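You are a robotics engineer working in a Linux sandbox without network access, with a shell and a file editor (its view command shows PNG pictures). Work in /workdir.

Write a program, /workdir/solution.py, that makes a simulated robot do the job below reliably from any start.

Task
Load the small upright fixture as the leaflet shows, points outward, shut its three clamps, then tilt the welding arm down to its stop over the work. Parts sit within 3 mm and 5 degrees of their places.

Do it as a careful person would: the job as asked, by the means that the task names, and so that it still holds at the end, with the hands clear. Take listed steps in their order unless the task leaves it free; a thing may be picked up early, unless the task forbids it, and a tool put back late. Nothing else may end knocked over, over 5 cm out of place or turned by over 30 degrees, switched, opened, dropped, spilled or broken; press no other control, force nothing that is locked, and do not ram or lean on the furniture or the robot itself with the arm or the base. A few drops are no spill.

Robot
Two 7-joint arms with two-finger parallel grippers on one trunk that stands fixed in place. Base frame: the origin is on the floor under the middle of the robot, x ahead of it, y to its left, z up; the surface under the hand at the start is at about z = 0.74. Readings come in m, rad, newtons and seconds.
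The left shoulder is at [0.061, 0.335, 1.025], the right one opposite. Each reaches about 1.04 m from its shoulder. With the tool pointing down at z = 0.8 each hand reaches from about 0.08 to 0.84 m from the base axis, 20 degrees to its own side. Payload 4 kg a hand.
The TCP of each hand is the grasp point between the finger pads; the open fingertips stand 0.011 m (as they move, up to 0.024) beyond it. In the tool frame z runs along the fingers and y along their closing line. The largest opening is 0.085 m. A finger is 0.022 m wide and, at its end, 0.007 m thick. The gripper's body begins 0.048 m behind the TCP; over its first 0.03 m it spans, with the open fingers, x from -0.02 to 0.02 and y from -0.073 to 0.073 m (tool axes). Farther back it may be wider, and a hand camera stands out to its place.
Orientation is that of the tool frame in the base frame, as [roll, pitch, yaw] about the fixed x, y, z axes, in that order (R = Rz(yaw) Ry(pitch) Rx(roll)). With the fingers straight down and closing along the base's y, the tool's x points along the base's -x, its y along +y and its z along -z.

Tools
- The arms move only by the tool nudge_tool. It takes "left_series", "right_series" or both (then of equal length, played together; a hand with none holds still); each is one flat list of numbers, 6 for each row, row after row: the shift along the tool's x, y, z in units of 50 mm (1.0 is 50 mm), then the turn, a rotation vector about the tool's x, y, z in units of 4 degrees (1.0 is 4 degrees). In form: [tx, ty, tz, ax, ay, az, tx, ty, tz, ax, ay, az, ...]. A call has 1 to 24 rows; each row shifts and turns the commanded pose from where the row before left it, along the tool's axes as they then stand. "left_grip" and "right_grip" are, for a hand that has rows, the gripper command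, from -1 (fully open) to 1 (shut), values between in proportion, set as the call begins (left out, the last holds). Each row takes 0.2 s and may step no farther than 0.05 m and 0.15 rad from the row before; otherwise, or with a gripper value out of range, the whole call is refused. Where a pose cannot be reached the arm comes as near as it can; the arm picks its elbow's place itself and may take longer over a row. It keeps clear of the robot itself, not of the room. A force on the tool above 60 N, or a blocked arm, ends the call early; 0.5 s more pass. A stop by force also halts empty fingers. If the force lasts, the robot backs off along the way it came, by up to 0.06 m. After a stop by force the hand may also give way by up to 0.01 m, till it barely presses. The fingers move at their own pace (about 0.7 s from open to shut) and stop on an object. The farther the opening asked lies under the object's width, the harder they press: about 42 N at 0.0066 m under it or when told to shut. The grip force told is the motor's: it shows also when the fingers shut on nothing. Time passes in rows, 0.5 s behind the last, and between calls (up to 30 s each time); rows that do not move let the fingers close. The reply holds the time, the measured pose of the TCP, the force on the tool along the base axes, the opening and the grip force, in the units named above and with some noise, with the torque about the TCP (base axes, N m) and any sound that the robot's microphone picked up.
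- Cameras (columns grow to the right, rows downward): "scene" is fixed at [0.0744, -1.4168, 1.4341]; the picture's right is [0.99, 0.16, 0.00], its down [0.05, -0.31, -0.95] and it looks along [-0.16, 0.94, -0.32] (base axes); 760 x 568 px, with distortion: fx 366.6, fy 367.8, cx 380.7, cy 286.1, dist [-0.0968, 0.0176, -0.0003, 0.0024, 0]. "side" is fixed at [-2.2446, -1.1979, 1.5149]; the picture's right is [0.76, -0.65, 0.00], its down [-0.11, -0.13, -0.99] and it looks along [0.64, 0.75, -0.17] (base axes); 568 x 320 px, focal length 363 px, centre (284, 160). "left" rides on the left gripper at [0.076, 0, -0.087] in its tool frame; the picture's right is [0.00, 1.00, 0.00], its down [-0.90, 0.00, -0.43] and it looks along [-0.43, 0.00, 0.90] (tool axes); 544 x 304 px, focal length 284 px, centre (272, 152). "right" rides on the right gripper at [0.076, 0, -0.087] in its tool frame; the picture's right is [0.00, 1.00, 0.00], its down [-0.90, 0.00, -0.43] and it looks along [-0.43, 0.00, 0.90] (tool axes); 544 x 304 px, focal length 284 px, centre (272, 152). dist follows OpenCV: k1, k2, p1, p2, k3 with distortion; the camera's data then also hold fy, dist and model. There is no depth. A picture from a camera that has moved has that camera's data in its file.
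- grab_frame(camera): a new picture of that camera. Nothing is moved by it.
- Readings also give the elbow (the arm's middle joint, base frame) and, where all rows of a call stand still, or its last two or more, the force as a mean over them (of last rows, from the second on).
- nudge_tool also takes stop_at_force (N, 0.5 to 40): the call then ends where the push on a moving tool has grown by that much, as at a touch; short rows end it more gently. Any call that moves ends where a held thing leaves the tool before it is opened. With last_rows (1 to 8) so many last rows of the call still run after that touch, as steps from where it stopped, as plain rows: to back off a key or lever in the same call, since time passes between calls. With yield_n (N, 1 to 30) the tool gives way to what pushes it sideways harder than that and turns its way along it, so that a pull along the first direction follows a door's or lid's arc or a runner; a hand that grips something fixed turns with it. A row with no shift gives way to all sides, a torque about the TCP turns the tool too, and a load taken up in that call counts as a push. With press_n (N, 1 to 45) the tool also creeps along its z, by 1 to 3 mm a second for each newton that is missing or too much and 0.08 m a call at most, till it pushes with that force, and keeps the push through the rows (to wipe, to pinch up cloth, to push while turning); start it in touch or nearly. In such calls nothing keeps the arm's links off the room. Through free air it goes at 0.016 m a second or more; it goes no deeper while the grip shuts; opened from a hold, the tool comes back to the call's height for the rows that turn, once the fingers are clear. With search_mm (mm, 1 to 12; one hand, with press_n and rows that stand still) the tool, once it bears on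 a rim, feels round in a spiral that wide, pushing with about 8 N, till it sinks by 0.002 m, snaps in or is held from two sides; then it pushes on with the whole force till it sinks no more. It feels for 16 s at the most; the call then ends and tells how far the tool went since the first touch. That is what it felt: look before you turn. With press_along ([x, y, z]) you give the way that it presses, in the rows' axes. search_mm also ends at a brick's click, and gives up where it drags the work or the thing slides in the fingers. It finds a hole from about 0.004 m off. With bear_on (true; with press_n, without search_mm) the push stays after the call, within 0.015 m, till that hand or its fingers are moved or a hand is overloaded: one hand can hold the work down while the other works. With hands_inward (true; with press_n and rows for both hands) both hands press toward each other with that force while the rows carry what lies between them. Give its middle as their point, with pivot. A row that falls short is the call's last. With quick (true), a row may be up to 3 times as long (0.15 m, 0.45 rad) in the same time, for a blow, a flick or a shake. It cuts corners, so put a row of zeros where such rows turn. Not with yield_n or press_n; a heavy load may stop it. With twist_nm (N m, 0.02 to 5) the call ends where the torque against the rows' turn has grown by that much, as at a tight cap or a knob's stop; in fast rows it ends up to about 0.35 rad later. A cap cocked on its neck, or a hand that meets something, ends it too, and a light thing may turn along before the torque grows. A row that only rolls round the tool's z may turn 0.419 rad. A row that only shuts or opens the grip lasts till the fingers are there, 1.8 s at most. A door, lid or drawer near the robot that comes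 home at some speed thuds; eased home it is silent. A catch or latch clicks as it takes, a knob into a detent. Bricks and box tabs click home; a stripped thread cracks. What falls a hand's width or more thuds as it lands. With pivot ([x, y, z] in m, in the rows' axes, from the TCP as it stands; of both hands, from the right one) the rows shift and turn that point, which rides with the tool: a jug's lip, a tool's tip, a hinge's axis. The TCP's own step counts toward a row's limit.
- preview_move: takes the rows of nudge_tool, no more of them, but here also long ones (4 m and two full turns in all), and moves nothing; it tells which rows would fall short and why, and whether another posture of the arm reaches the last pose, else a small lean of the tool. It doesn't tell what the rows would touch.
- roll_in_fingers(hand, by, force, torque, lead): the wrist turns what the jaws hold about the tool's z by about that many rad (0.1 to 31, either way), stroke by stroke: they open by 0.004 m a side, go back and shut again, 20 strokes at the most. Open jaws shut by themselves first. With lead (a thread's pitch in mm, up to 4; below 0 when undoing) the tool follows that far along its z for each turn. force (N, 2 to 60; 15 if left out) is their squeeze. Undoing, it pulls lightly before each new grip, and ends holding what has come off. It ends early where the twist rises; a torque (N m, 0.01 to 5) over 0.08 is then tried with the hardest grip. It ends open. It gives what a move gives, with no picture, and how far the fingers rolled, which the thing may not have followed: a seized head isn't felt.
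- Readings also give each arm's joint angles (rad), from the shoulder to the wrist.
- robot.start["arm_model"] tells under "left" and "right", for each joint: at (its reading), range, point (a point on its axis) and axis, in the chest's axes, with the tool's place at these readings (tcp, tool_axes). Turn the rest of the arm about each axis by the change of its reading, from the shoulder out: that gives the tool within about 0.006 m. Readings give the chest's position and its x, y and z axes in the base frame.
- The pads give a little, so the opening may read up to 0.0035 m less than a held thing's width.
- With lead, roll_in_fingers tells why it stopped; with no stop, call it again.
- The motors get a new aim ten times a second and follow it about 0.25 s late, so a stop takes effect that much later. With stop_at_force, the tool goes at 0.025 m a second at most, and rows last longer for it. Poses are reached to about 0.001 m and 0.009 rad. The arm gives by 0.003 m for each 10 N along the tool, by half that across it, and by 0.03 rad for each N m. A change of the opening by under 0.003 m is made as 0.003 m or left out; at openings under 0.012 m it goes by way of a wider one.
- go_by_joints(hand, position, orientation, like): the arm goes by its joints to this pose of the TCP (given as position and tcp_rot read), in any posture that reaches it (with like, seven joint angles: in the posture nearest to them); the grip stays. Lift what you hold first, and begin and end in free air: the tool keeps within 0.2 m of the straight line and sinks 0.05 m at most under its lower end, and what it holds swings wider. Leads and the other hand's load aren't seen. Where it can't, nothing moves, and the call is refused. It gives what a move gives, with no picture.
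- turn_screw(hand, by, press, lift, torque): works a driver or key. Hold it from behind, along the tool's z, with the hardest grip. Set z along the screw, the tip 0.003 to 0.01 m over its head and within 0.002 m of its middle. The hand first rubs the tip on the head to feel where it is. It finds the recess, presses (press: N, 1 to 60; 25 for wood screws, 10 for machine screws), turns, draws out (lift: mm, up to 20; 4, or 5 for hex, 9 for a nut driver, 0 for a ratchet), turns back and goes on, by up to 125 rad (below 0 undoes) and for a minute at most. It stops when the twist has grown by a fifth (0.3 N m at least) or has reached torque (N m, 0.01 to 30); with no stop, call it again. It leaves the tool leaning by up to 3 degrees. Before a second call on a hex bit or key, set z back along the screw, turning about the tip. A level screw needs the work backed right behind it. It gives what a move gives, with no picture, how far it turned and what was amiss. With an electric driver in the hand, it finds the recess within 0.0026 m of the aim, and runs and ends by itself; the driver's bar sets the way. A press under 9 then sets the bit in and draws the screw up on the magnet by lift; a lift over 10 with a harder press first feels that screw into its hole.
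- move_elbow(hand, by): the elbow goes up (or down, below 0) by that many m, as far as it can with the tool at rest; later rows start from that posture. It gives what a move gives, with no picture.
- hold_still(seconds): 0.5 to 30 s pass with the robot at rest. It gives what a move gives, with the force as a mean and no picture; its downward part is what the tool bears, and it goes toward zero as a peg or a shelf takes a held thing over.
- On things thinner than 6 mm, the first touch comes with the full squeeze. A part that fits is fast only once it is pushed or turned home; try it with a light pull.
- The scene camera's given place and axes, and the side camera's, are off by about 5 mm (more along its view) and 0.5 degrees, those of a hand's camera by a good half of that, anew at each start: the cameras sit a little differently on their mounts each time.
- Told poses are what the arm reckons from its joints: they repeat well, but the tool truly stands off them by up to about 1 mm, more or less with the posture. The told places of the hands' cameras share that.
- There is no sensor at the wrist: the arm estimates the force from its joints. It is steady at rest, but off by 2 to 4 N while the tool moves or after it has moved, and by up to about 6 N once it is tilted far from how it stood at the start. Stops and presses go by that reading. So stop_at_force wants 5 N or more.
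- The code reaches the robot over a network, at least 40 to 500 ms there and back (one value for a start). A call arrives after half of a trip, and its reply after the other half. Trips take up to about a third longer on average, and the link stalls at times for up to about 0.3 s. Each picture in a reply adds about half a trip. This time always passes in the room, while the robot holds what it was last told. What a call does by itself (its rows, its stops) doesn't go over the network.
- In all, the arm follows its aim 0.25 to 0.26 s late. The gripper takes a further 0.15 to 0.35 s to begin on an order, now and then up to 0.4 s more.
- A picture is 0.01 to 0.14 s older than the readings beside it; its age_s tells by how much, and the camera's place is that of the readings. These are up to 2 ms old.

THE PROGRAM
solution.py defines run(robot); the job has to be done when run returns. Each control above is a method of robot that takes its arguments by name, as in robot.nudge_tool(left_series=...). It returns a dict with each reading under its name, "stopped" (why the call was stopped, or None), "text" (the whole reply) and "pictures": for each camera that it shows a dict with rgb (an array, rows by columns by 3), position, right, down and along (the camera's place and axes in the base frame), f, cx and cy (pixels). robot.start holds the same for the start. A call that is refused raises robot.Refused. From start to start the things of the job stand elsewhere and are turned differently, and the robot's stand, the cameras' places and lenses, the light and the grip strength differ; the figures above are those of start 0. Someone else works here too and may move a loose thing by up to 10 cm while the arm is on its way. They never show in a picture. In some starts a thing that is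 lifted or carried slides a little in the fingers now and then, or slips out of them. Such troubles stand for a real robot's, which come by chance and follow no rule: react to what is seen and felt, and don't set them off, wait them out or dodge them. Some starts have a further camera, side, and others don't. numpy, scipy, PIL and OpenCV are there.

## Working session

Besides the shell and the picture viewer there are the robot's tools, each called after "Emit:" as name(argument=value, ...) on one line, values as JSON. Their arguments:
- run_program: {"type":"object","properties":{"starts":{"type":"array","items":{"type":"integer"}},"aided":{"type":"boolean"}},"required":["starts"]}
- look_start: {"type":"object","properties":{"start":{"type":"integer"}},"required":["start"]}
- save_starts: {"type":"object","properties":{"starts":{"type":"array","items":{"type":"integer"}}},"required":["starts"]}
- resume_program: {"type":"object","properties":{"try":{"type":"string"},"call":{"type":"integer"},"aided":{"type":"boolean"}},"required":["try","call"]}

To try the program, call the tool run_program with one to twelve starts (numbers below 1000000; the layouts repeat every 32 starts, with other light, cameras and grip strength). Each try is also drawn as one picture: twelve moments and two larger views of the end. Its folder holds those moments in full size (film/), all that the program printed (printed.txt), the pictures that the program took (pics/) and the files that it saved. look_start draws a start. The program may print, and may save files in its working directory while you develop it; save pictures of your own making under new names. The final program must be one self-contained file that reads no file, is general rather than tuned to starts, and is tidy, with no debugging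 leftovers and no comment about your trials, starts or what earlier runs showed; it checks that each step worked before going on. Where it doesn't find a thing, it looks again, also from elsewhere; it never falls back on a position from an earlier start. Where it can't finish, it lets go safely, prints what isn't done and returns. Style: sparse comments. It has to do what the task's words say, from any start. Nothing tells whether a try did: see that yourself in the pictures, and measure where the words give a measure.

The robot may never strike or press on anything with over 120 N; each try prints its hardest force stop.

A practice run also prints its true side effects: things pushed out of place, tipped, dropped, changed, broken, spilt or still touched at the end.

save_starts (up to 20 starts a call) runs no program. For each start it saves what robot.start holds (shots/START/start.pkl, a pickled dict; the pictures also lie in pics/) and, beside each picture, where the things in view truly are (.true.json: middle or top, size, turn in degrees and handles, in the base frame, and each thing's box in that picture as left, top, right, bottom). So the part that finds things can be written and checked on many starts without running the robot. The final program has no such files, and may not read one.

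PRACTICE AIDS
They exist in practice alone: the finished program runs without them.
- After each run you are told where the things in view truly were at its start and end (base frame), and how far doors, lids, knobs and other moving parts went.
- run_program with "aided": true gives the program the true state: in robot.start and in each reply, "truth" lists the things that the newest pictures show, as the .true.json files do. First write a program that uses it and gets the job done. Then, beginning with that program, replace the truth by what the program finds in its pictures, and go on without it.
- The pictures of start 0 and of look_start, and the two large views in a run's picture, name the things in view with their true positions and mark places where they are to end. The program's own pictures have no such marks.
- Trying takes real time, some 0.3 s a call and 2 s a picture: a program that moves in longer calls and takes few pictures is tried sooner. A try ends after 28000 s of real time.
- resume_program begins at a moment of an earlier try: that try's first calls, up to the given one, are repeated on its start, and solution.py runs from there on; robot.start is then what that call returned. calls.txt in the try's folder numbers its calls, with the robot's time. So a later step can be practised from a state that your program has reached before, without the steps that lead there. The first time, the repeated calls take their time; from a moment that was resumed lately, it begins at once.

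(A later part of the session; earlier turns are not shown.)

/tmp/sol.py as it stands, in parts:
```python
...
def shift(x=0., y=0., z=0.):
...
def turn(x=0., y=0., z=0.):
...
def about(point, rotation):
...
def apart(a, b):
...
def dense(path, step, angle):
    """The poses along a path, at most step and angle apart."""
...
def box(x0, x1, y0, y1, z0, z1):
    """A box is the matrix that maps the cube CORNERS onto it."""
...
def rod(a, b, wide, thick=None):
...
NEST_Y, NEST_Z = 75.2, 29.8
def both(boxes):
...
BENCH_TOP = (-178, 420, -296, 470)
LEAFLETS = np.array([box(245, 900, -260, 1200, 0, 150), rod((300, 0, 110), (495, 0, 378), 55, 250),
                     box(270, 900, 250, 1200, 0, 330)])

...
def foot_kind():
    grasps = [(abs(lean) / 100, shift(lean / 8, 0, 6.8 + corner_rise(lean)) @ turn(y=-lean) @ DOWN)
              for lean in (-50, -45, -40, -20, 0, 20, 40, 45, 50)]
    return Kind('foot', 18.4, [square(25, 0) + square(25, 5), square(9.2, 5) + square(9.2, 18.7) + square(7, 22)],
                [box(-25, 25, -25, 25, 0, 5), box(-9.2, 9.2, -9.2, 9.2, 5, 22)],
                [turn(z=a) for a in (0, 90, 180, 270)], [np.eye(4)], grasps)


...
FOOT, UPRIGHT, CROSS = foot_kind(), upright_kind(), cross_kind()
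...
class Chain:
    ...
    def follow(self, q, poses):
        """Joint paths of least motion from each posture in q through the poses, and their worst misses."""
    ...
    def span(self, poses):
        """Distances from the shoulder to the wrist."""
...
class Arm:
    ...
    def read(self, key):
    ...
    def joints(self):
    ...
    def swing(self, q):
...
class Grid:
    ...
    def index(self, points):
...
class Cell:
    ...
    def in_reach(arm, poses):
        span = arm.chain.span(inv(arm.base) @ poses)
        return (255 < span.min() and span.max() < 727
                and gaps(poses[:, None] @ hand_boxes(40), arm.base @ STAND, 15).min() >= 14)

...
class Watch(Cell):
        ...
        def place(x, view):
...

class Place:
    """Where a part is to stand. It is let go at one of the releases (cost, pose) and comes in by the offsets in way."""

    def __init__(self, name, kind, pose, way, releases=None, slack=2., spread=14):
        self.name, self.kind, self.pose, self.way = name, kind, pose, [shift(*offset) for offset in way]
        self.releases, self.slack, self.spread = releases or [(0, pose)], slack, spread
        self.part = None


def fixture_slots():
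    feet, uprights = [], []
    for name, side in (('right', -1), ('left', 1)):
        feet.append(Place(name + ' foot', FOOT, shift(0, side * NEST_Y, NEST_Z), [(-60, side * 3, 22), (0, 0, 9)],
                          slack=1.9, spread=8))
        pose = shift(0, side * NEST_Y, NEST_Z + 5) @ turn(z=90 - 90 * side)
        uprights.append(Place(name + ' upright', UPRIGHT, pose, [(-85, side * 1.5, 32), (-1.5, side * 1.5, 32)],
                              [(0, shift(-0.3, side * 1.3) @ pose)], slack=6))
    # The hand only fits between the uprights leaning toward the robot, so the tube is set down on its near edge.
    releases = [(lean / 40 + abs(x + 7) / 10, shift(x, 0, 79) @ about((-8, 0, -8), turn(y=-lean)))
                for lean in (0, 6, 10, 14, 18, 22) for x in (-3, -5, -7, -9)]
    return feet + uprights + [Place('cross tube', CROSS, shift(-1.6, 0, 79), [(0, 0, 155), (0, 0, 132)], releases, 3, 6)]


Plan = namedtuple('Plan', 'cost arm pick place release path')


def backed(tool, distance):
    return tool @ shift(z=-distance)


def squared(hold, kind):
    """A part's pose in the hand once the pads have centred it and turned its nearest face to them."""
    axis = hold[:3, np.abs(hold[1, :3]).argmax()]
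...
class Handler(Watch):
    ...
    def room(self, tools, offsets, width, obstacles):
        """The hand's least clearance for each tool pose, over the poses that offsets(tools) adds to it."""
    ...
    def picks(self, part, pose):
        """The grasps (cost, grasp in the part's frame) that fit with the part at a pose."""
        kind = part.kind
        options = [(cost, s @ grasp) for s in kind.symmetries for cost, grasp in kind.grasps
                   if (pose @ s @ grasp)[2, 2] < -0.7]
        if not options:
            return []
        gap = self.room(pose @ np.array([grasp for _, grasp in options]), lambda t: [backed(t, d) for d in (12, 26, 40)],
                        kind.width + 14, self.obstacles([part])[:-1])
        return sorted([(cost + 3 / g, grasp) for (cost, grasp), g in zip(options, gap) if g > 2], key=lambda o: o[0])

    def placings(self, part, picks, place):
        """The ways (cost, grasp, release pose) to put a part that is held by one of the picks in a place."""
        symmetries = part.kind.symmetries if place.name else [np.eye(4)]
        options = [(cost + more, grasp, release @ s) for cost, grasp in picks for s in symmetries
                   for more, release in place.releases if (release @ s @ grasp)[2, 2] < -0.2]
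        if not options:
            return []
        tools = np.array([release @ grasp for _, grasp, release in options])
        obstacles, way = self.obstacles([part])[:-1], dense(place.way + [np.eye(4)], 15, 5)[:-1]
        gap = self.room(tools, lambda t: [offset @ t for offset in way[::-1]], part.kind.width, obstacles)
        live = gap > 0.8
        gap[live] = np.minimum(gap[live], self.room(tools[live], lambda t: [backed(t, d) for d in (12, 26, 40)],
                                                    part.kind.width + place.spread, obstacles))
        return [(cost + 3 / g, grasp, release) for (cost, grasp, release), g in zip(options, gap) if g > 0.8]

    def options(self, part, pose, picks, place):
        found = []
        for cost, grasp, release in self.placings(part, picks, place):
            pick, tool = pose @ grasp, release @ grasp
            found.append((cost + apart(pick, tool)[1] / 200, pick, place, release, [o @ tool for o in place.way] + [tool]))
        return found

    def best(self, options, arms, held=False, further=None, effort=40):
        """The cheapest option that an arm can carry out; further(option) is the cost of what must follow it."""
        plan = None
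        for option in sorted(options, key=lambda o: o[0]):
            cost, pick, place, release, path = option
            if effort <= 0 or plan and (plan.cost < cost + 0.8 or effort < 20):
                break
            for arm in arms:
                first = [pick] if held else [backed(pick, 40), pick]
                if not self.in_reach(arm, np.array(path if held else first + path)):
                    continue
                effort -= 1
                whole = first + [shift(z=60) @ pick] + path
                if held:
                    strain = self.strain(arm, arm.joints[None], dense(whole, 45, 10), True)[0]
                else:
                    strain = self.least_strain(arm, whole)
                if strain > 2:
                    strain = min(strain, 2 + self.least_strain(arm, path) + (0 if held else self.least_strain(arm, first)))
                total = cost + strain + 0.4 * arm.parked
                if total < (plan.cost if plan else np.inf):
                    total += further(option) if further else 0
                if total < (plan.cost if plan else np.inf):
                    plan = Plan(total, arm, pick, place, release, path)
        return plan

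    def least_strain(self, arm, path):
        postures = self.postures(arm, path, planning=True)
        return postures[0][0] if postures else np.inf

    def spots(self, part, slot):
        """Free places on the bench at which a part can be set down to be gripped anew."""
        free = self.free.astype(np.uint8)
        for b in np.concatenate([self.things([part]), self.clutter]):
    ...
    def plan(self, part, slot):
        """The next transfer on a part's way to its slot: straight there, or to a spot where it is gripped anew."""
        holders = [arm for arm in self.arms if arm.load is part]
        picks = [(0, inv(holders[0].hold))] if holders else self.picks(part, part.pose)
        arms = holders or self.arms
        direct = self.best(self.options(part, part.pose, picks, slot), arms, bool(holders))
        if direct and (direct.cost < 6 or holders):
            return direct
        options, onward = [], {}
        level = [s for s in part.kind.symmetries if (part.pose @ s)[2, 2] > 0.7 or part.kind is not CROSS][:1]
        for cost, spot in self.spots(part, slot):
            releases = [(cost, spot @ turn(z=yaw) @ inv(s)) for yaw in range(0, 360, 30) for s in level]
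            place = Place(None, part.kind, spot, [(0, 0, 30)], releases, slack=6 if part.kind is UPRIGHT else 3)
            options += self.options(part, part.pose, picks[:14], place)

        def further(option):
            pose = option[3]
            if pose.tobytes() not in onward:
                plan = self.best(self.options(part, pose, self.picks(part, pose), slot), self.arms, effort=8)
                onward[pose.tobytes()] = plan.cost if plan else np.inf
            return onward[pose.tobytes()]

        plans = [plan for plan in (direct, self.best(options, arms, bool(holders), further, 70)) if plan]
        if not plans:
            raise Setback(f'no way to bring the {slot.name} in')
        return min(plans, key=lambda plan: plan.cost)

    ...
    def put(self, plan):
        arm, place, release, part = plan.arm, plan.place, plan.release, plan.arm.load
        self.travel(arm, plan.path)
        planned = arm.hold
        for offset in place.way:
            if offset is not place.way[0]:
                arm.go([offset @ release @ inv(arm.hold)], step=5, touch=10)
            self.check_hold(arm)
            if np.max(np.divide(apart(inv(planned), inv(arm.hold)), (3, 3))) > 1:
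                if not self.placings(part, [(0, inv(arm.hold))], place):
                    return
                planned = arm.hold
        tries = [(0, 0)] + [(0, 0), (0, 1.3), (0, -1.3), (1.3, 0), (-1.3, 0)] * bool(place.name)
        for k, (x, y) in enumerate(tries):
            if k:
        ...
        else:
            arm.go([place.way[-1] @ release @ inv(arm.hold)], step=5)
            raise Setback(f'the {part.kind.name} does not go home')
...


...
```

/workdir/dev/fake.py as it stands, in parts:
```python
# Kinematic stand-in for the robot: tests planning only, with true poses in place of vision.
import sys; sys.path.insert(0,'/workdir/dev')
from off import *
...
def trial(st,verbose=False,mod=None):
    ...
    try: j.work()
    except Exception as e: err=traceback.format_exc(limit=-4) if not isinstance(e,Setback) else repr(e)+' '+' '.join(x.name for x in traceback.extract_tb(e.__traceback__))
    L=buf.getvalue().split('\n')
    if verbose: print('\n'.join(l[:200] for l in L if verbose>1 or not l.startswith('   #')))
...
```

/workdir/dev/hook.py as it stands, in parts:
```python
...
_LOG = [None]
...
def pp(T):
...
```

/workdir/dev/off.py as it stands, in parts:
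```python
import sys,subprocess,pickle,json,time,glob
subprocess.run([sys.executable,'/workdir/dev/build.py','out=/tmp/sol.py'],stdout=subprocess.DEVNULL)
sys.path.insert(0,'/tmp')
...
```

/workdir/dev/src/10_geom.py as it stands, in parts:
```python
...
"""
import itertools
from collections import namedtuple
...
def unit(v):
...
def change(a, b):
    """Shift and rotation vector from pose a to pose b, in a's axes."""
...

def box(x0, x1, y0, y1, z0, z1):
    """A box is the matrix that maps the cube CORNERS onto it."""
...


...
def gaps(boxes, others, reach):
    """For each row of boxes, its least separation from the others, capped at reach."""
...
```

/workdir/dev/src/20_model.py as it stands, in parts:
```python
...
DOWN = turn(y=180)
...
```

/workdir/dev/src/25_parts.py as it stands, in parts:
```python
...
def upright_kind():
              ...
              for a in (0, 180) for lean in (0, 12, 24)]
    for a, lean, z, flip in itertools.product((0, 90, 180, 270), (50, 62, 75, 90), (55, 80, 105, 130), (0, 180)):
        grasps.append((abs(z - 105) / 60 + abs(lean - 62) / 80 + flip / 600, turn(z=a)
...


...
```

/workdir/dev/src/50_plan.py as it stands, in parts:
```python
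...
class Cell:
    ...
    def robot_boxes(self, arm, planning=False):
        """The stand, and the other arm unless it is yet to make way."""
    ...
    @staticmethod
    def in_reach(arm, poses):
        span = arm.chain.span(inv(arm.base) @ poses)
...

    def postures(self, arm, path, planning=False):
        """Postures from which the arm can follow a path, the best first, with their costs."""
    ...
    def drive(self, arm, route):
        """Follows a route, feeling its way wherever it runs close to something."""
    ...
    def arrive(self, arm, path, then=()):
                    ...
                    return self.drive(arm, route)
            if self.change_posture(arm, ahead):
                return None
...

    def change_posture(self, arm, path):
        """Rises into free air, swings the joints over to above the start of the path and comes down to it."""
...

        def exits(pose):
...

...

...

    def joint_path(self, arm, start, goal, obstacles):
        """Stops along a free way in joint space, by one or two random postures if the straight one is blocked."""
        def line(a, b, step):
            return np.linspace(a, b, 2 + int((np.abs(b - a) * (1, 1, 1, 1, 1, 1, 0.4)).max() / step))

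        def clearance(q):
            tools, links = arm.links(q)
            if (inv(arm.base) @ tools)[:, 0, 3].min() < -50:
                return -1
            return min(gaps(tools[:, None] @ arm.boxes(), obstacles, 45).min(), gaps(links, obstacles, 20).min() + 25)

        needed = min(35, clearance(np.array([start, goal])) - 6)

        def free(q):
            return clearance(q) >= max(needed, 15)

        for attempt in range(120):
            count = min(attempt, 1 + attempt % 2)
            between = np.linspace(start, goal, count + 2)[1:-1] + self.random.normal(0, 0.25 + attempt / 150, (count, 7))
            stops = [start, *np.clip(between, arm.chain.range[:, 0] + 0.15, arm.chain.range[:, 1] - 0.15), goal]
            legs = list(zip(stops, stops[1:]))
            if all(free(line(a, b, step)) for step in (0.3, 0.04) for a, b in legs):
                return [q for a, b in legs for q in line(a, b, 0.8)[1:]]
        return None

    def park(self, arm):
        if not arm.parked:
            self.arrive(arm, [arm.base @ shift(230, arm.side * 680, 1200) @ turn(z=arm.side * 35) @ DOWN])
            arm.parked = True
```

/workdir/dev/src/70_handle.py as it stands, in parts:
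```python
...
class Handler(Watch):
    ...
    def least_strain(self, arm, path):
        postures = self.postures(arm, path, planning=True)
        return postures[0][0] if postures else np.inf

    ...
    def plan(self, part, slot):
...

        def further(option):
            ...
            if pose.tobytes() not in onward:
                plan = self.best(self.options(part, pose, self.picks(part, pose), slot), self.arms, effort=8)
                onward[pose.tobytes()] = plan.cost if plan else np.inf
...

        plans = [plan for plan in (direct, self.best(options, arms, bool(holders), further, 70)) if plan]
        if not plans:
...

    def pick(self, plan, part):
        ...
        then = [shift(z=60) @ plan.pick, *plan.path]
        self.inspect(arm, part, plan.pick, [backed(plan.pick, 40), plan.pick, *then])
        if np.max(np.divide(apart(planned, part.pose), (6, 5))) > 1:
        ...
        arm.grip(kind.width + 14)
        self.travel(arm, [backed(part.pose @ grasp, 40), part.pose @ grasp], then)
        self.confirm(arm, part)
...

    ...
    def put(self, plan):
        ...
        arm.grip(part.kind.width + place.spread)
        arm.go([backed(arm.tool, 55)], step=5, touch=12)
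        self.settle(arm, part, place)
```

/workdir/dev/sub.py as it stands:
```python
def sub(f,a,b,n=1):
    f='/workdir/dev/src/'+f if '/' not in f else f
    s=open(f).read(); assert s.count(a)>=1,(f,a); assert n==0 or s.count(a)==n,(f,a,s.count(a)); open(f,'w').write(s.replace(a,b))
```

View /tmp/a.png

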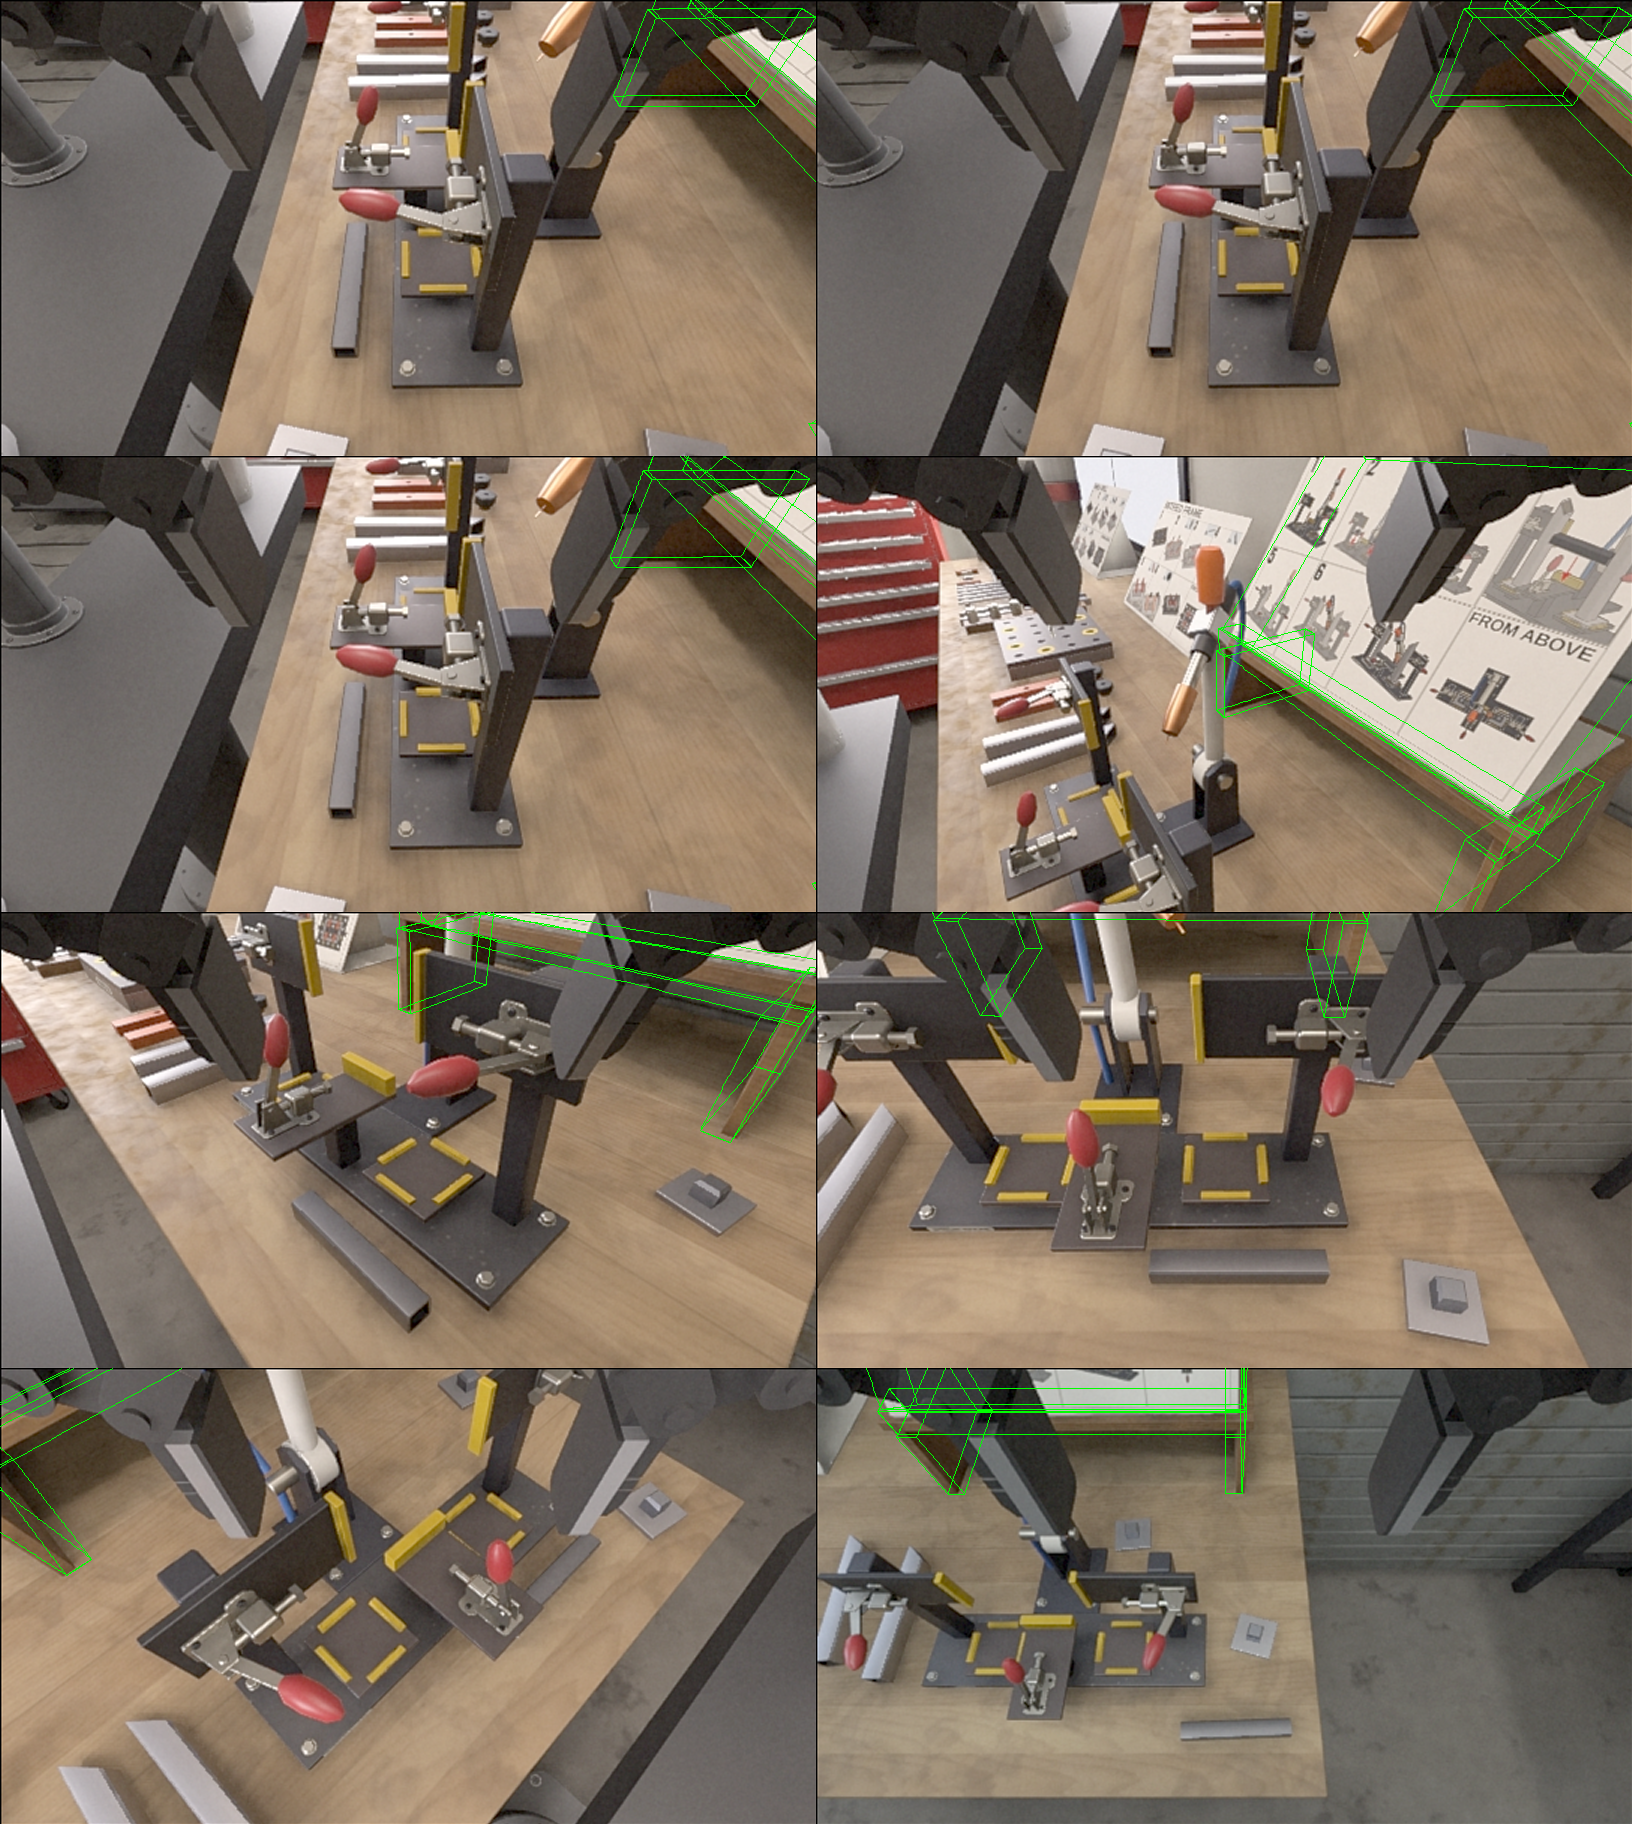

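```bash
cd /workdir && python - <<'E'
import sys; sys.path.insert(0,'dev')
from sub import sub
sub('20_model.py',"""np.array([box(245, 900, -260, 1200, 0, 150), rod((300, 0, 110), (495, 0, 378), 55, 250),
                     box(270, 900, 250, 1200, 0, 330)])""","""np.array([box(248, 600, -222, 222, 108, 147), rod((286, 0, 120), (480, 0, 386), 40, 222),
                     box(270, 900, 250, 1200, 0, 330), *both([box(245, 600, 194, 222, 0, 110)])])""")
sub('25_parts.py',"for lean in (-50, -45, -40, -20, 0, 20, 40, 45, 50)]","for lean in (-50, -45, -40, -35, -24, -12, 0, 12, 24, 35, 40, 45, 50)]")
sub('50_plan.py',"255 < span.min()","250 < span.min()")
s=open('dev/src/70_handle.py').read()
a=s.index('class Place'); b=s.index('def backed')
s=s[:a]+'''class Place:
    """Where a part is to stand. It comes in by one of the ways, each a list of offsets, and is let go at one of
    the releases; both come with a cost. Once home it bears on something within slack of the release's height."""

    def __init__(self, name, kind, pose, ways, releases=None, slack=3., spread=14):
        self.name, self.kind, self.pose, self.ways = name, kind, pose, ways
        self.releases, self.slack, self.spread = releases or [(0, pose)], slack, spread
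        self.part = None


def fixture_slots():
    feet, uprights = [], []
    for name, side in (('right', -1), ('left', 1)):
        nest = shift(0, side * NEST_Y, NEST_Z)
        ways = [(0, [shift(-60, side * 3, 22), shift(z=9)]),
                (0.4, [shift(-75, side * 3, 20) @ about(nest[:3, 3], turn(y=20)), shift(-25, 0, 9), shift(z=8)])]
        feet.append(Place(name + ' foot', FOOT, nest, ways, slack=1.9, spread=8))
        pose = shift(z=5) @ nest @ turn(z=90 - 90 * side)
        ways = [(0, [shift(-85, side * 1.5, 32), shift(-1.5, side * 1.5, 32)])]
        uprights.append(Place(name + ' upright', UPRIGHT, pose, ways, [(0, shift(-0.3, side * 1.3) @ pose)], slack=6))
    # The hand only fits between the uprights leaning toward the robot, so the tube is set down on its near edge.
    releases = [(lean / 40 + abs(x + 7) / 10, shift(x, 0, 79) @ about((-8, 0, -8), turn(y=-lean)))
                for lean in (0, 6, 10, 14, 18, 22) for x in (-3, -5, -7, -9)]
    ways = [(0, [shift(z=155), shift(z=132)])]
    return feet + uprights + [Place('cross tube', CROSS, shift(-1.6, 0, 79), ways, releases, spread=6)]


Option = namedtuple('Option', 'cost pick place release way path')
Plan = namedtuple('Plan', Option._fields + ('arm',))


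'''+s[b:]
a=s.index('    def placings'); b=s.index('    def least_strain')
s=s[:a]+'''    def options(self, part, pose, picks, place):
        """The ways to bring a part from a pose to a place, holding it by one of the picks."""
        symmetries = part.kind.symmetries if place.name else [np.eye(4)]
        tries = [(cost + more, pose @ grasp, release @ s, release @ s @ grasp) for cost, grasp in picks for s in symmetries
                 for more, release in place.releases if (release @ s @ grasp)[2, 2] < -0.2]
        tools, obstacles, found = np.reshape([t[3] for t in tries], (-1, 4, 4)), self.obstacles([part])[:-1], []
        leaving = self.room(tools, lambda t: [backed(t, d) for d in (12, 26, 40)], part.kind.width + place.spread, obstacles)
        live = np.flatnonzero(leaving > 0.8)
        for more, way in place.ways:
            steps = dense([offset @ place.pose for offset in way] + [place.pose], 15, 5)[-2::-1] @ inv(place.pose)
            coming = self.room(tools[live], lambda t: [step @ t for step in steps], part.kind.width, obstacles)
            for k, gap in zip(live, np.minimum(coming, leaving[live])):
                cost, pick, release, tool = tries[k]
                if gap > 0.8:
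                    found.append(Option(cost + more + 3 / gap + apart(pick, tool)[1] / 200, pick, place, release, way,
                                        [offset @ tool for offset in way] + [tool]))
        return found

    def best(self, options, arms, held=False, further=None, effort=40):
        """The cheapest option that an arm can carry out; further(option) is the cost of what must follow it."""
        plan = None
        for option in sorted(options, key=lambda o: o.cost):
            if effort <= 0 or plan and (plan.cost < option.cost + 0.8 or effort < 20):
                break
            for arm in arms:
                first, path = [backed(option.pick, 40), option.pick][held:], option.path
                if not self.in_reach(arm, np.array(path if held else first + path)):
                    continue
                effort -= 1
                whole = first + [shift(z=60) @ option.pick] + path
                if held:
                    strain = self.strain(arm, arm.joints[None], dense(whole, 45, 10), True)[0]
                else:
                    strain = self.least_strain(arm, whole)
                if strain > 2:
                    strain = min(strain, 2 + self.least_strain(arm, path) + (0 if held else self.least_strain(arm, first)))
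                total = option.cost + strain + 0.4 * arm.parked
                if total < (plan.cost if plan else np.inf):
                    total += further(option) if further else 0
                if total < (plan.cost if plan else np.inf):
                    plan = Plan(total, *option[1:], arm)
        return plan

'''+s[b:]
open('dev/src/70_handle.py','w').write(s)
sub('70_handle.py',"[2, 2] < -0.7]","[2, 2] < -0.6]")
sub('70_handle.py',"[(0, 0, 30)], releases","[(0, [shift(z=30)])], releases")
sub('70_handle.py',"pose = option[3]","pose = option.release")
sub('70_handle.py',"for offset in place.way:\n            if offset is not place.way[0]:","for offset in plan.way:\n            if offset is not plan.way[0]:")
sub('70_handle.py',"self.placings(part, [(0, inv(arm.hold))], place)","self.options(part, part.pose, [(0, inv(arm.hold))], place)")
sub('70_handle.py',"place.way[-1]","plan.way[-1]")
E
cat > dev/fakeall.sh <<'E'
#!/bin/bash
# fakeall.sh starts...
cd /workdir; python dev/build.py out=/tmp/sol.py >/dev/null
export NOBUILD=1 OMP_NUM_THREADS=1 OPENBLAS_NUM_THREADS=1
echo ${@:-$(seq 0 21)} | tr ' ' '\n' | xargs -P2 -I{} sh -c 'timeout 100 python -W ignore dev/fake.py {} || echo {} TIMEOUT' 2>&1 | sort -n
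E
chmod +x dev/fakeall.sh; sed -i "s/^subprocess.run(/import os\nif not os.environ.get('NOBUILD'): subprocess.run(/" dev/off.py; dev/fakeall.sh
```

```text
0 parts 5 t=146 calls=65 swings=19 pics=18 cpu=8 l_6.91 l>3.38 r>7.57 NoWay('no way to the next pose') trial work fill put travel arrive
1 parts 5 t=204 calls=88 swings=37 pics=18 cpu=10 r_9.54 l>6.14 r>7.78 NoWay('no way to the next pose') trial work fill put travel arrive
2 parts 5 t=29 calls=11 swings=4 pics=4 cpu=8  Setback('no way to bring the right foot in') trial work fill plan
3 parts 5 t=169 calls=66 swings=31 pics=16 cpu=6 l>3.41 r>6.35 Setback('no way to bring the right upright in') trial work fill plan
4 parts 5 t=610 calls=246 swings=62 pics=52 cpu=22 l>6.77 l>7.41 l_5.39 l>1.64 l_5.17 r>2.46 r>3.27 
5 parts 5 t=556 calls=236 swings=62 pics=52 cpu=15 l>3.32 r>6.28 l_6.41 l>2.36 l_4.76 r>2.45 r>4.17 
6 parts 5 t=567 calls=240 swings=65 pics=52 cpu=16 l>3.63 r>6.35 l_8.15 l>1.71 l_4.99 l>2.55 r>3.35 
7 parts 5 t=214 calls=83 swings=33 pics=18 cpu=11 l>4.94 l_7.19 r>4.2 NoWay('no way to the next pose') trial work fill put travel arrive
8 parts 5 t=181 calls=78 swings=20 pics=21 cpu=6 r_5.7 l>3.63 l>3.29 Setback('no way to bring the right upright in') trial work fill plan
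9 parts 5 t=166 calls=67 swings=34 pics=16 cpu=3 l>3.07 r>4.69 Setback('no way to bring the right upright in') trial work fill plan
10 TIMEOUT
11 parts 5 t=109 calls=41 swings=17 pics=10 cpu=7 r_6.98 l>3.78 NoWay('no way to the next pose') trial work fill pick travel arrive
12 parts 5 t=578 calls=242 swings=62 pics=52 cpu=14 r>4.68 l>4.95 l_6.59 l>1.77 l_5.09 l>2.61 l>2.81 
13 parts 5 t=575 calls=244 swings=66 pics=52 cpu=18 l>7.94 r>6.35 l_7.05 l>2.21 l_6.33 l>1.66 l>3.17 
14 parts 5 t=100 calls=38 swings=20 pics=10 cpu=1 l>3.23 Setback('no way to bring the left foot in') trial work fill plan
15 parts 5 t=510 calls=222 swings=45 pics=52 cpu=11 l>3.62 l>3.88 l_5.37 l>2.6 l_6.73 l>1.6 l>3.62 
16 parts 5 t=555 calls=239 swings=63 pics=52 cpu=15 l>3.41 r>5.26 l_7.36 l>2.64 l_6.2 l>2.11 l>3.98 
17 parts 5 t=565 calls=246 swings=65 pics=52 cpu=14 l>3.26 r>5.91 l_6.71 l>1.58 l_6.85 l>1.76 l>3.17 
18 TIMEOUT
19 parts 5 t=568 calls=245 swings=65 pics=52 cpu=14 l>3.38 r>5.18 l_6.91 l>2.83 l_5.6 l>1.6 l>3.6 
20 TIMEOUT
21 parts 5 t=619 calls=260 swings=81 pics=52 cpu=16 l>3.47 r>6.32 l_6.27 l>2.07 l_4.7 r>2.45 r>3.28 
```

```bash
cd /workdir && python - <<'E'
s=open('dev/fake.py').read()
s=s.replace("    L=buf.getvalue()","    trial.job=j\n    L=buf.getvalue()")
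s=s.replace("    except Exception as e: err=","    except Exception as e: trial.exc=e; err=")
open('dev/fake.py','w').write(s)
E
cat > dev/t6.py <<'E'
import sys; sys.path.insert(0,'/workdir/dev')
import warnings; warnings.simplefilter('ignore')
from fake import *
for st in map(int,sys.argv[1:]):
    trial(st,1); j=trial.job; sol._LOG[0]=sys.stdout
    tb=trial.exc.__traceback__
    while tb.tb_next: tb=tb.tb_next
    V=tb.tb_frame.f_locals
    if 'slot' in V:
        part,slot,picks=V['part'],V['slot'],V['picks']
        print('part',pp(part.pose),'picks',len(picks),'direct',len(j.options(part,part.pose,picks,slot)),'options',len(V['options']),'onward',[round(v,1) for v in V['onward'].values()])
        print('spots',[(round(c,1),s[:2,3].round()) for c,s in j.spots(part,slot)])
        for c,g in picks[:14]: print('   ',round(c,2),pp(part.pose@g@inv(DOWN)),[(a.name,a.chain.span(inv(a.base)@part.pose@g).round(),round(j.least_strain(a,[backed(part.pose@g,40),part.pose@g]),1)) for a in j.arms])
    else:
        arm=V['arm']; print(arm.name,arm.load,'at',pp(arm.tool@inv(DOWN)),arm.joints,'to',[pp(p@inv(DOWN)) for p in V['path']],'routes',len(V['routes']),'postures',len(V['postures']))
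        for r in V['routes'][:5]: print('   ',[p[:3,3].round() for p in r],arm.chain.span(inv(arm.base)@dense(r,30,7)).min().round(),j.strain(arm,arm.joints[None],dense(r,30,7)))
E
python dev/t6.py 9 14 0 7 11
```

```text
PICK right foot left right foot 3.07 [-125.2  -45.6   31.5] [  -0.   45. -172.]
PUT right foot left right foot 2.23 [  0.  -75.2  29.8] [  0.   0. 180.]
lowered to 0.0
PICK left foot right left foot 4.69 [ -10.3 -243.    31.5] [  0. -45.   5.]
PUT left foot right left foot 2.38 [ 0.  75.2 29.8] [  0.   0. 180.]
lowered to 0.0

9 parts 5 t=166 calls=67 swings=34 pics=16 cpu=3 l>3.07 r>4.69 Setback('no way to bring the right upright in') trial work fill plan
part [ 34.2 230.4  12.5] [36. 90.  0.] picks 18 direct 0 options 147 onward []
spots [(0.6, array([140., 180.])), (0.9, array([172., 244.])), (0.9, array([ 156., -124.])), (1.3, array([188., 116.])), (1.4, array([188., 324.])), (1.4, array([108., 116.])), (1.5, array([ 188., -188.])), (1.6, array([ 76., 212.]))]
    0.41 [124.1 165.1  28.2] [  0.  15. -36.] [('right', 824.0, inf), ('left', 761.0, inf)]
    0.6 [119.1 168.7  26.1] [  0.   0. -36.] [('right', 793.0, inf), ('left', 680.0, 0.5)]
    0.77 [124.1 165.1  28.2] [  0. -15. 144.] [('right', 824.0, inf), ('left', 761.0, inf)]
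    0.83 [103.8 179.8  28.2] [  0.  15. -36.] [('right', 814.0, inf), ('left', 738.0, inf)]
    0.9 [119.1 168.7  26.1] [  0.   0. 144.] [('right', 793.0, inf), ('left', 680.0, 0.5)]
    0.91 [128.1 162.1  28.5] [  0.  28. -36.] [('right', 854.0, inf), ('left', 828.0, inf)]
    1.02 [139.3 154.   26.1] [  0.   0. -36.] [('right', 801.0, inf), ('left', 703.0, 0.6)]
    1.13 [103.8 179.8  28.2] [  0. -15. 144.] [('right', 814.0, inf), ('left', 738.0, inf)]
    1.14 [ 87.6 191.5  28.5] [  0.  28. -36.] [('right', 831.0, inf), ('left', 780.0, inf)]
    1.15 [107.9 176.8  28.5] [  0.  28. -36.] [('right', 842.0, inf), ('left', 804.0, inf)]
    1.18 [ 98.9 183.3  26.1] [  0.   0. -36.] [('right', 785.0, inf), ('left', 656.0, 0.4)]
    1.32 [139.3 154.   26.1] [  0.   0. 144.] [('right', 801.0, inf), ('left', 703.0, 0.6)]
    1.4 [144.3 150.4  28.2] [  0.  15. -36.] [('right', 834.0, inf), ('left', 786.0, inf)]
    1.41 [ 83.6 194.4  28.2] [  0.  15. -36.] [('right', 804.0, inf), ('left', 714.0, 1.9)]
PICK right foot left right foot 3.23 [  14.1 -227.9   31.5] [  0.  45. 164.]
PUT right foot left right foot 1.51 [  0.  -75.2  29.8] [0. 0. 0.]
lowered to 0.0

14 parts 5 t=100 calls=38 swings=20 pics=10 cpu=1 l>3.23 Setback('no way to bring the left foot in') trial work fill plan
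part [180. -63.   0.] [0. 0. 6.] picks 0 direct 0 options 0 onward []
spots [(0.6, array([ 188., -108.])), (0.8, array([188., 148.])), (1.0, array([ 156., -172.])), (1.3, array([124., 116.])), (1.4, array([108., -92.])), (2.1, array([-100.,  196.])), (2.1, array([  92., -220.])), (2.1, array([188., 388.]))]
PICK right foot left None 6.91 [ -97.  -224.    30.7] [  0.   0. 169.]
PUT right foot left None 5.09 [-100. -220.    0.] [   0.    0. -150.]
lowered to 0.0
PICK right foot left right foot 3.38 [-105.7 -210.2   31.5] [  0.  45. 120.]
PUT right foot left right foot 4.04 [  0.  -75.2  29.8] [  0.   0. -90.]
lowered to -0.0
PICK left foot right left foot 7.57 [ 148.6 -240.1   31.5] [ -0. -45.  78.]
PUT left foot right left foot 5.75 [ 0.  75.2 29.8] [ 0.  0. 90.]

0 parts 5 t=146 calls=65 swings=19 pics=18 cpu=8 l_6.91 l>3.38 r>7.57 NoWay('no way to the next pose') trial work fill put travel arrive
right <sol.Part object at 0x7f593abc03d0> at [ 148.6 -240.1   46.5] [ -0. -45.  78.] [-0.53  0.92 -0.09  1.74 -0.88  0.96 -0.61] to ['[-71.3  78.2  83.3] [ -0. -45.   0.]', '[-11.3  75.2  70.3] [ -0. -45.   0.]', '[-11.3  75.2  61.3] [ -0. -45.   0.]'] routes 4 postures 13
    [array([ 149., -240.,   47.]), array([ 149., -240.,  217.]), array([ -85., -240.,  217.]), array([-85.,  78., 217.]), array([-71.,  78., 217.]), array([-71.,  78.,  83.])] 168.0 [inf]
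    [array([ 149., -240.,   47.]), array([ 149., -240.,  287.]), array([-71.,  78., 287.]), array([-71.,  78.,  83.])] 280.0 [inf]
    [array([ 149., -240.,   47.]), array([ -85., -240.,   47.]), array([ -85., -240.,  217.]), array([-71.,  78., 217.]), array([-71.,  78.,  83.])] 171.0 [inf]
    [array([ 149., -240.,   47.]), array([-130., -240.,   47.]), array([-130., -240.,  217.]), array([-71.,  78., 217.]), array([-71.,  78.,  83.])] 162.0 [inf]
PICK right foot left right foot 4.94 [-95.8 -84.3  31.5] [   0.   45. -163.]
PUT right foot left right foot 2.98 [  0.  -75.2  29.8] [  0.   0. 180.]
lowered to 0.0
PICK left foot left None 7.19 [-123.8   26.    32.5] [  0. -12. -35.]
PUT left foot left None 6.09 [188. 292.   0.] [0. 0. 0.]
lowered to -0.0
PICK left foot right left foot 4.2 [176.7 292.   31.5] [ -0.  45. 180.]
PUT left foot right left foot 2.5 [ 0.  75.2 29.8] [0. 0. 0.]

7 parts 5 t=214 calls=83 swings=33 pics=18 cpu=11 l>4.94 l_7.19 r>4.2 NoWay('no way to the next pose') trial work fill put travel arrive
right <sol.Part object at 0x7f5921f3e690> at [176.7 292.   46.5] [ -0.  45. 180.] [ 0.98  1.2  -0.32  1.01  1.31  0.99 -1.87] to ['[-71.3  78.2  83.3] [  0.  45. 180.]', '[-11.3  75.2  70.3] [  0.  45. 180.]', '[-11.3  75.2  61.3] [  0.  45. 180.]'] routes 4 postures 12
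    [array([177., 292.,  47.]), array([177., 292., 107.]), array([-85., 292., 107.]), array([-85.,  78., 107.]), array([-71.,  78., 107.]), array([-71.,  78.,  83.])] 371.0 [inf]
    [array([177., 292.,  47.]), array([177., 292., 217.]), array([-85., 292., 217.]), array([-85.,  78., 217.]), array([-71.,  78., 217.]), array([-71.,  78.,  83.])] 371.0 [inf]
    [array([177., 292.,  47.]), array([177., 292., 217.]), array([-71.,  78., 217.]), array([-71.,  78.,  83.])] 371.0 [inf]
    [array([177., 292.,  47.]), array([177., 292., 217.]), array([-85.,  78., 217.]), array([-85.,  78.,  83.]), array([-71.,  78.,  83.])] 370.0 [inf]
PICK right foot right None 6.98 [109.4 -94.5  32.5] [ -0. -12. 172.]
PUT right foot right None 6.16 [  28. -236.    0.] [0. 0. 0.]
lowered to 0.0
PICK right foot left right foot 3.78 [  16.7 -236.    31.5] [  0.  45. 180.]

11 parts 5 t=109 calls=41 swings=17 pics=10 cpu=7 r_6.98 l>3.78 NoWay('no way to the next pose') trial work fill pick travel arrive
left None at [ -13.1 -236.2   50.6] [ -0.  38. 180.] [ 1.24  1.11 -0.29  1.12  1.08  1.1  -1.98] to ['[ -11.6 -236.    59.8] [  0.  45. 180.]', '[  16.7 -236.    31.5] [  0.  45. 180.]'] routes 4 postures 18
    [array([ -13., -236.,   51.]), array([ -12., -236.,   60.])] 624.0 [inf]
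    [array([ -13., -236.,   51.]), array([ -12., -236.,   60.])] 624.0 [inf]
    [array([ -13., -236.,   51.]), array([ -13., -236.,   76.]), array([ -12., -236.,   76.]), array([ -12., -236.,   60.])] 624.0 [inf]
    [array([ -13., -236.,   51.]), array([ -13., -236.,  111.]), array([ -12., -236.,  111.]), array([ -12., -236.,   60.])] 624.0 [inf]
```

```bash
cd /workdir && python - <<'E'
import sys; sys.path.insert(0,'dev')
from sub import sub
s=open('dev/src/50_plan.py').read()
a=s.index('    def change_posture'); b=s.index('    def joint_path')
s=s[:a]+'''    def exits(self, arm, q, pose, obstacles):
        """Ways from a pose, held in posture q, out into free air, and the postures at their ends; short ones first."""
        boxes = arm.boxes()
        least = min(4, gaps((pose @ boxes)[None], obstacles, 9)[0] - 1)
        margin = min(0.07, arm.chain.margin(q) - 0.02)
        links = min(10, gaps(arm.links(q[None])[1], obstacles, 15)[0] - 3)
        heap, seen, found = [(0, 0, 0, [pose], q)], set(), []
        while heap and len(seen) < 900:
            _, _, cost, way, q = heapq.heappop(heap)
            here = way[-1]
            if gaps((here @ boxes)[None], obstacles, 30)[0] >= 29 and all(apart(here, end)[0] > 70 for end in found):
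                found.append(here)
                yield straightened(way), q
            steps = [shift(*d) for d in (*np.eye(3) * 25, *np.eye(3)[:2] * -25, here[:3, 2] * -25)]
            if here[2, 2] > -0.97:
                steps.append(about(here[:3, 3], turn(*10 * unit(np.cross(here[:3, 2], (0, 0, -1))))))
            for step in steps:
                poses = dense([here, step @ here], 7, 2.6)[1:]
                key = (*(poses[-1, :3, 3] / 15).round(), round(20 * poses[-1, 2, 2]))
                gap = gaps(poses[:, None] @ boxes, obstacles, 30) if key not in seen else None
                if gap is None or gap.min() < least or not self.in_reach(arm, poses[-1:], 245):
                    continue
                seen.add(key)
                path, miss = arm.chain.follow(q[None], inv(arm.base) @ poses[1::2])
                end = path[:, -1]
                if miss[0] < 0.012 and arm.chain.margin(end)[0] > margin and gaps(arm.links(end)[1], obstacles, 15)[0] > links:
                    total = cost + 1 + 2 * np.mean((1 - gap / 30) ** 3)
                    heapq.heappush(heap, (total + (30 - gap[-1]) / 8, len(seen), total, way + [poses[-1]], end[0]))

    def change_posture(self, arm, path, postures):
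        """Goes out into free air, swings the joints over to near the start of the path and comes in to it."""
        obstacles = np.concatenate([self.obstacles(), self.robot_boxes(arm)])
        ways_out = list(itertools.islice(self.exits(arm, arm.joints, arm.tool, obstacles), 3))
        for _, posture in postures[:5]:
            for way_in, goal in itertools.islice(self.exits(arm, posture, path[0], obstacles), 2):
                for way_out, q in ways_out:
                    stops = self.joint_path(arm, q, goal, obstacles)
                    if stops is not None:
                        self.drive(arm, way_out)
                        for stop in stops:
                            arm.swing(stop)
                        self.drive(arm, way_in[::-1])
                        return True
        return False

'''+s[b:]
a=s.index('    def joint_path'); b=s.index('    def park')
s=s[:a]+'''    def joint_path(self, arm, start, goal, obstacles):
        """Stops along a free way in joint space: two random trees grow toward each other, then corners are cut."""
        def line(a, b, step):
            return np.linspace(a, b, 2 + int((np.abs(b - a) * (1, 1, 1, 1, 1, 1, 0.4)).max() / step))

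        def clearance(q):
            tools, links = arm.links(q)
            ahead = 100 + (inv(arm.base) @ tools)[:, 0, 3]
            return np.minimum.reduce([gaps(tools[:, None] @ arm.boxes(), obstacles, 45), gaps(links, obstacles, 20) + 20, ahead])

        ends = np.array([start, goal])
        at_ends = clearance(ends) - 6

        def free(a, b):
            for q in (line(a, b, 0.3), line(a, b, 0.04)):
                needed = (at_ends + 30 * norm(q[:, None] - ends, axis=2)).min(1).clip(None, 35)
                if (clearance(q) < needed).any():
                    return False
            return True

        trees, stops = [[[start]], [[goal]]], [start, goal] if free(start, goal) else None
        for attempt in range(0 if stops else 160):
            grown, other = trees[attempt % 2], trees[1 - attempt % 2]
            aim = start + self.random.random() * (goal - start) + self.random.normal(0, 0.25 + attempt / 200, 7)
            aim = np.clip(aim, arm.chain.range[:, 0] + 0.15, arm.chain.range[:, 1] - 0.15)
            branch = min(grown, key=lambda b: norm(b[-1] - aim))
            q = branch[-1] + (aim - branch[-1]) * min(1, 1.2 / norm(aim - branch[-1]))
            if free(branch[-1], q):
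                grown.append(branch + [q])
                facing = min(other, key=lambda b: norm(b[-1] - q))
                if free(q, facing[-1]):
                    stops = (grown[-1] + facing[::-1])[::1 - 2 * (attempt % 2)]
                    break
        if stops is None:
            return None
        path = [start]
        while len(stops) > 1:
            stops = stops[next(k for k in range(len(stops) - 1, 0, -1) if k == 1 or free(stops[0], stops[k])):]
            path += list(line(path[-1], stops[0], 0.8)[1:])
        return path[1:]

'''+s[b:]
open('dev/src/50_plan.py','w').write(s)
sub('50_plan.py',"self.change_posture(arm, ahead)","self.change_posture(arm, ahead, postures)")
sub('50_plan.py',"def in_reach(arm, poses):","def in_reach(arm, poses, least=250):")
sub('50_plan.py',"250 < span.min()","least < span.min()")
sub('10_geom.py',"import itertools","import heapq\nimport itertools")
sub('10_geom.py',"def box(x0","""def straightened(path):
    \"\"\"A path without the poses at which it just goes on as before.\"\"\"
    bends = [b for a, b, c in zip(path, path[1:], path[2:]) if norm(change(a, b) - change(b, c)) > 0.01]
    return path[:1] + bends + path[1:][-1:]


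def box(x0""")
sub('25_parts.py',"(55, 80, 105, 130)","(55, 80, 105, 130, 146)")
s=open('dev/src/70_handle.py').read()
a=s.index('    def best'); b=s.index('    def least_strain')
s=s[:a]+'''    def best(self, options, arms, held=False, further=None, effort=25):
        """The cheapest option that an arm can carry out; further(option) is the cost of what must follow it."""
        plan, known = None, {}

        def strain(arm, path):
            key = arm.name, np.round(path, 2).tobytes()
            if key not in known:
                known[key] = self.least_strain(arm, path)
            return known[key]

        for option in sorted(options, key=lambda o: o.cost):
            if len(known) > 12 * effort or plan and (plan.cost < option.cost + 0.8 or effort <= 0 < 20 - plan.cost):
                break
            for arm in arms:
                first = [backed(option.pick, CLEAR), option.pick][held:]
                apiece = 0 if held else strain(arm, first)
                if apiece == np.inf or not self.in_reach(arm, np.array(option.path)):
                    continue
                apiece += strain(arm, option.path)
                bound = (plan.cost if plan else np.inf) - option.cost - 0.4 * arm.parked
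                if apiece / 2 >= bound:
                    continue
                whole = first + [shift(z=60) @ option.pick] + option.path
                in_one = (self.strain(arm, arm.joints[None], dense(whole, 45, 10), True)[0] if held
                          else self.least_strain(arm, whole))
                total = min(in_one, 2 + apiece)
                if total < bound and further:
                    total += further(option)
                if total < bound:
                    plan = Plan(total + option.cost + 0.4 * arm.parked, *option[1:], arm)
                effort -= plan is not None and plan.cost < 20
        return plan

'''+s[b:]
s=s.replace("if len(known) > 12 * effort or plan and (plan.cost < option.cost + 0.8 or effort <= 0 < 20 - plan.cost):","if len(known) > patience or effort <= 0 or plan and plan.cost < option.cost + 0.8:").replace("plan, known = None, {}","plan, known, patience = None, {}, 12 * effort")
s=s.replace("for d in (12, 26, 40)","for d in (CLEAR / 2, CLEAR)").replace("backed(plan.pick, 40)","backed(plan.pick, CLEAR)").replace("backed(part.pose @ grasp, 40)","backed(part.pose @ grasp, CLEAR)").replace("backed(arm.tool, 55)","backed(arm.tool, CLEAR)")
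s=s.replace("(release @ s @ grasp)[2, 2] < -0.2]","(release @ s @ grasp)[2, 2] < 0.1]")
s=s.replace("plan.cost if plan else np.inf\n            return onward","plan.cost if plan else 30\n            return onward").replace("further, 70)","further, 40)").replace("effort=8","effort=5")
s=s.replace("Option = namedtuple","CLEAR = 34\nOption = namedtuple")
open('dev/src/70_handle.py','w').write(s)
E
dev/fakeall.sh
```

```text
0 TIMEOUT
1 parts 5 t=649 calls=281 swings=83 pics=57 cpu=39 r_9.23 l>6.14 r>7.78 l_7.22 l>2.31 l_4.95 r>2.22 l>3.73 
2 TIMEOUT
3 parts 5 t=584 calls=254 swings=79 pics=52 cpu=21 l>3.41 r>6.3 l_6.88 l>1.85 l_5.71 l>2.53 l>3.22 
4 parts 5 t=597 calls=255 swings=75 pics=52 cpu=31 l>6.77 l>7.37 l_5.37 l>1.64 l_5.09 r>2.46 r>3.26 
5 parts 5 t=498 calls=212 swings=61 pics=47 cpu=18 l>3.32 r>6.28 l_6.41 l>2.2 l>5.24 l>3.57 
6 parts 5 t=552 calls=244 swings=62 pics=52 cpu=24 l>3.63 r>6.28 l_9.31 l>1.61 l_4.92 l>2.54 r>3.35 
7 parts 5 t=624 calls=271 swings=83 pics=57 cpu=34 l>5.0 l_7.18 r>4.2 l_6.68 l>2.16 l_5.78 r>2.53 r>3.45 
8 parts 5 t=300 calls=135 swings=42 pics=32 cpu=16 r_5.47 l>3.57 l>3.0 l_8.81 l>2.43 Setback('no way to bring the left upright in') trial work fill plan
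9 TIMEOUT
10 TIMEOUT
11 parts 5 t=638 calls=273 swings=75 pics=57 cpu=36 r_6.98 l>3.78 r>7.03 l_6.41 l>1.9 l_6.63 l>2.43 l>3.22 
12 parts 5 t=567 calls=241 swings=67 pics=52 cpu=20 r>4.69 l>4.95 l_6.57 l>1.77 l_5.07 l>2.6 l>2.8 
13 parts 5 t=573 calls=243 swings=71 pics=52 cpu=27 l>7.94 r>6.36 l_7.06 l>2.21 l_6.27 l>2.1 l>2.82 
14 parts 5 t=91 calls=36 swings=18 pics=10 cpu=2 l>3.23 Setback('no way to bring the left foot in') trial work fill plan
15 parts 5 t=522 calls=228 swings=55 pics=52 cpu=16 l>3.62 l>3.87 l_5.34 l>2.19 l_6.6 l>1.57 l>3.61 
16 parts 5 t=597 calls=258 swings=77 pics=52 cpu=22 l>3.41 r>5.25 l_7.45 l>2.1 l_6.02 l>2.19 l>3.01 
17 parts 5 t=541 calls=238 swings=58 pics=52 cpu=23 l>3.26 r>5.92 l_6.7 l>1.57 l_6.84 l>1.64 l>3.09 
18 TIMEOUT
19 parts 5 t=520 calls=221 swings=63 pics=47 cpu=16 l>3.38 r>5.18 l_6.82 l>2.83 l>5.75 l>3.61 
20 TIMEOUT
21 parts 5 t=553 calls=233 swings=78 pics=47 cpu=18 l>3.47 r>6.33 l_6.89 l>1.94 l>5.23 l>2.76 
```

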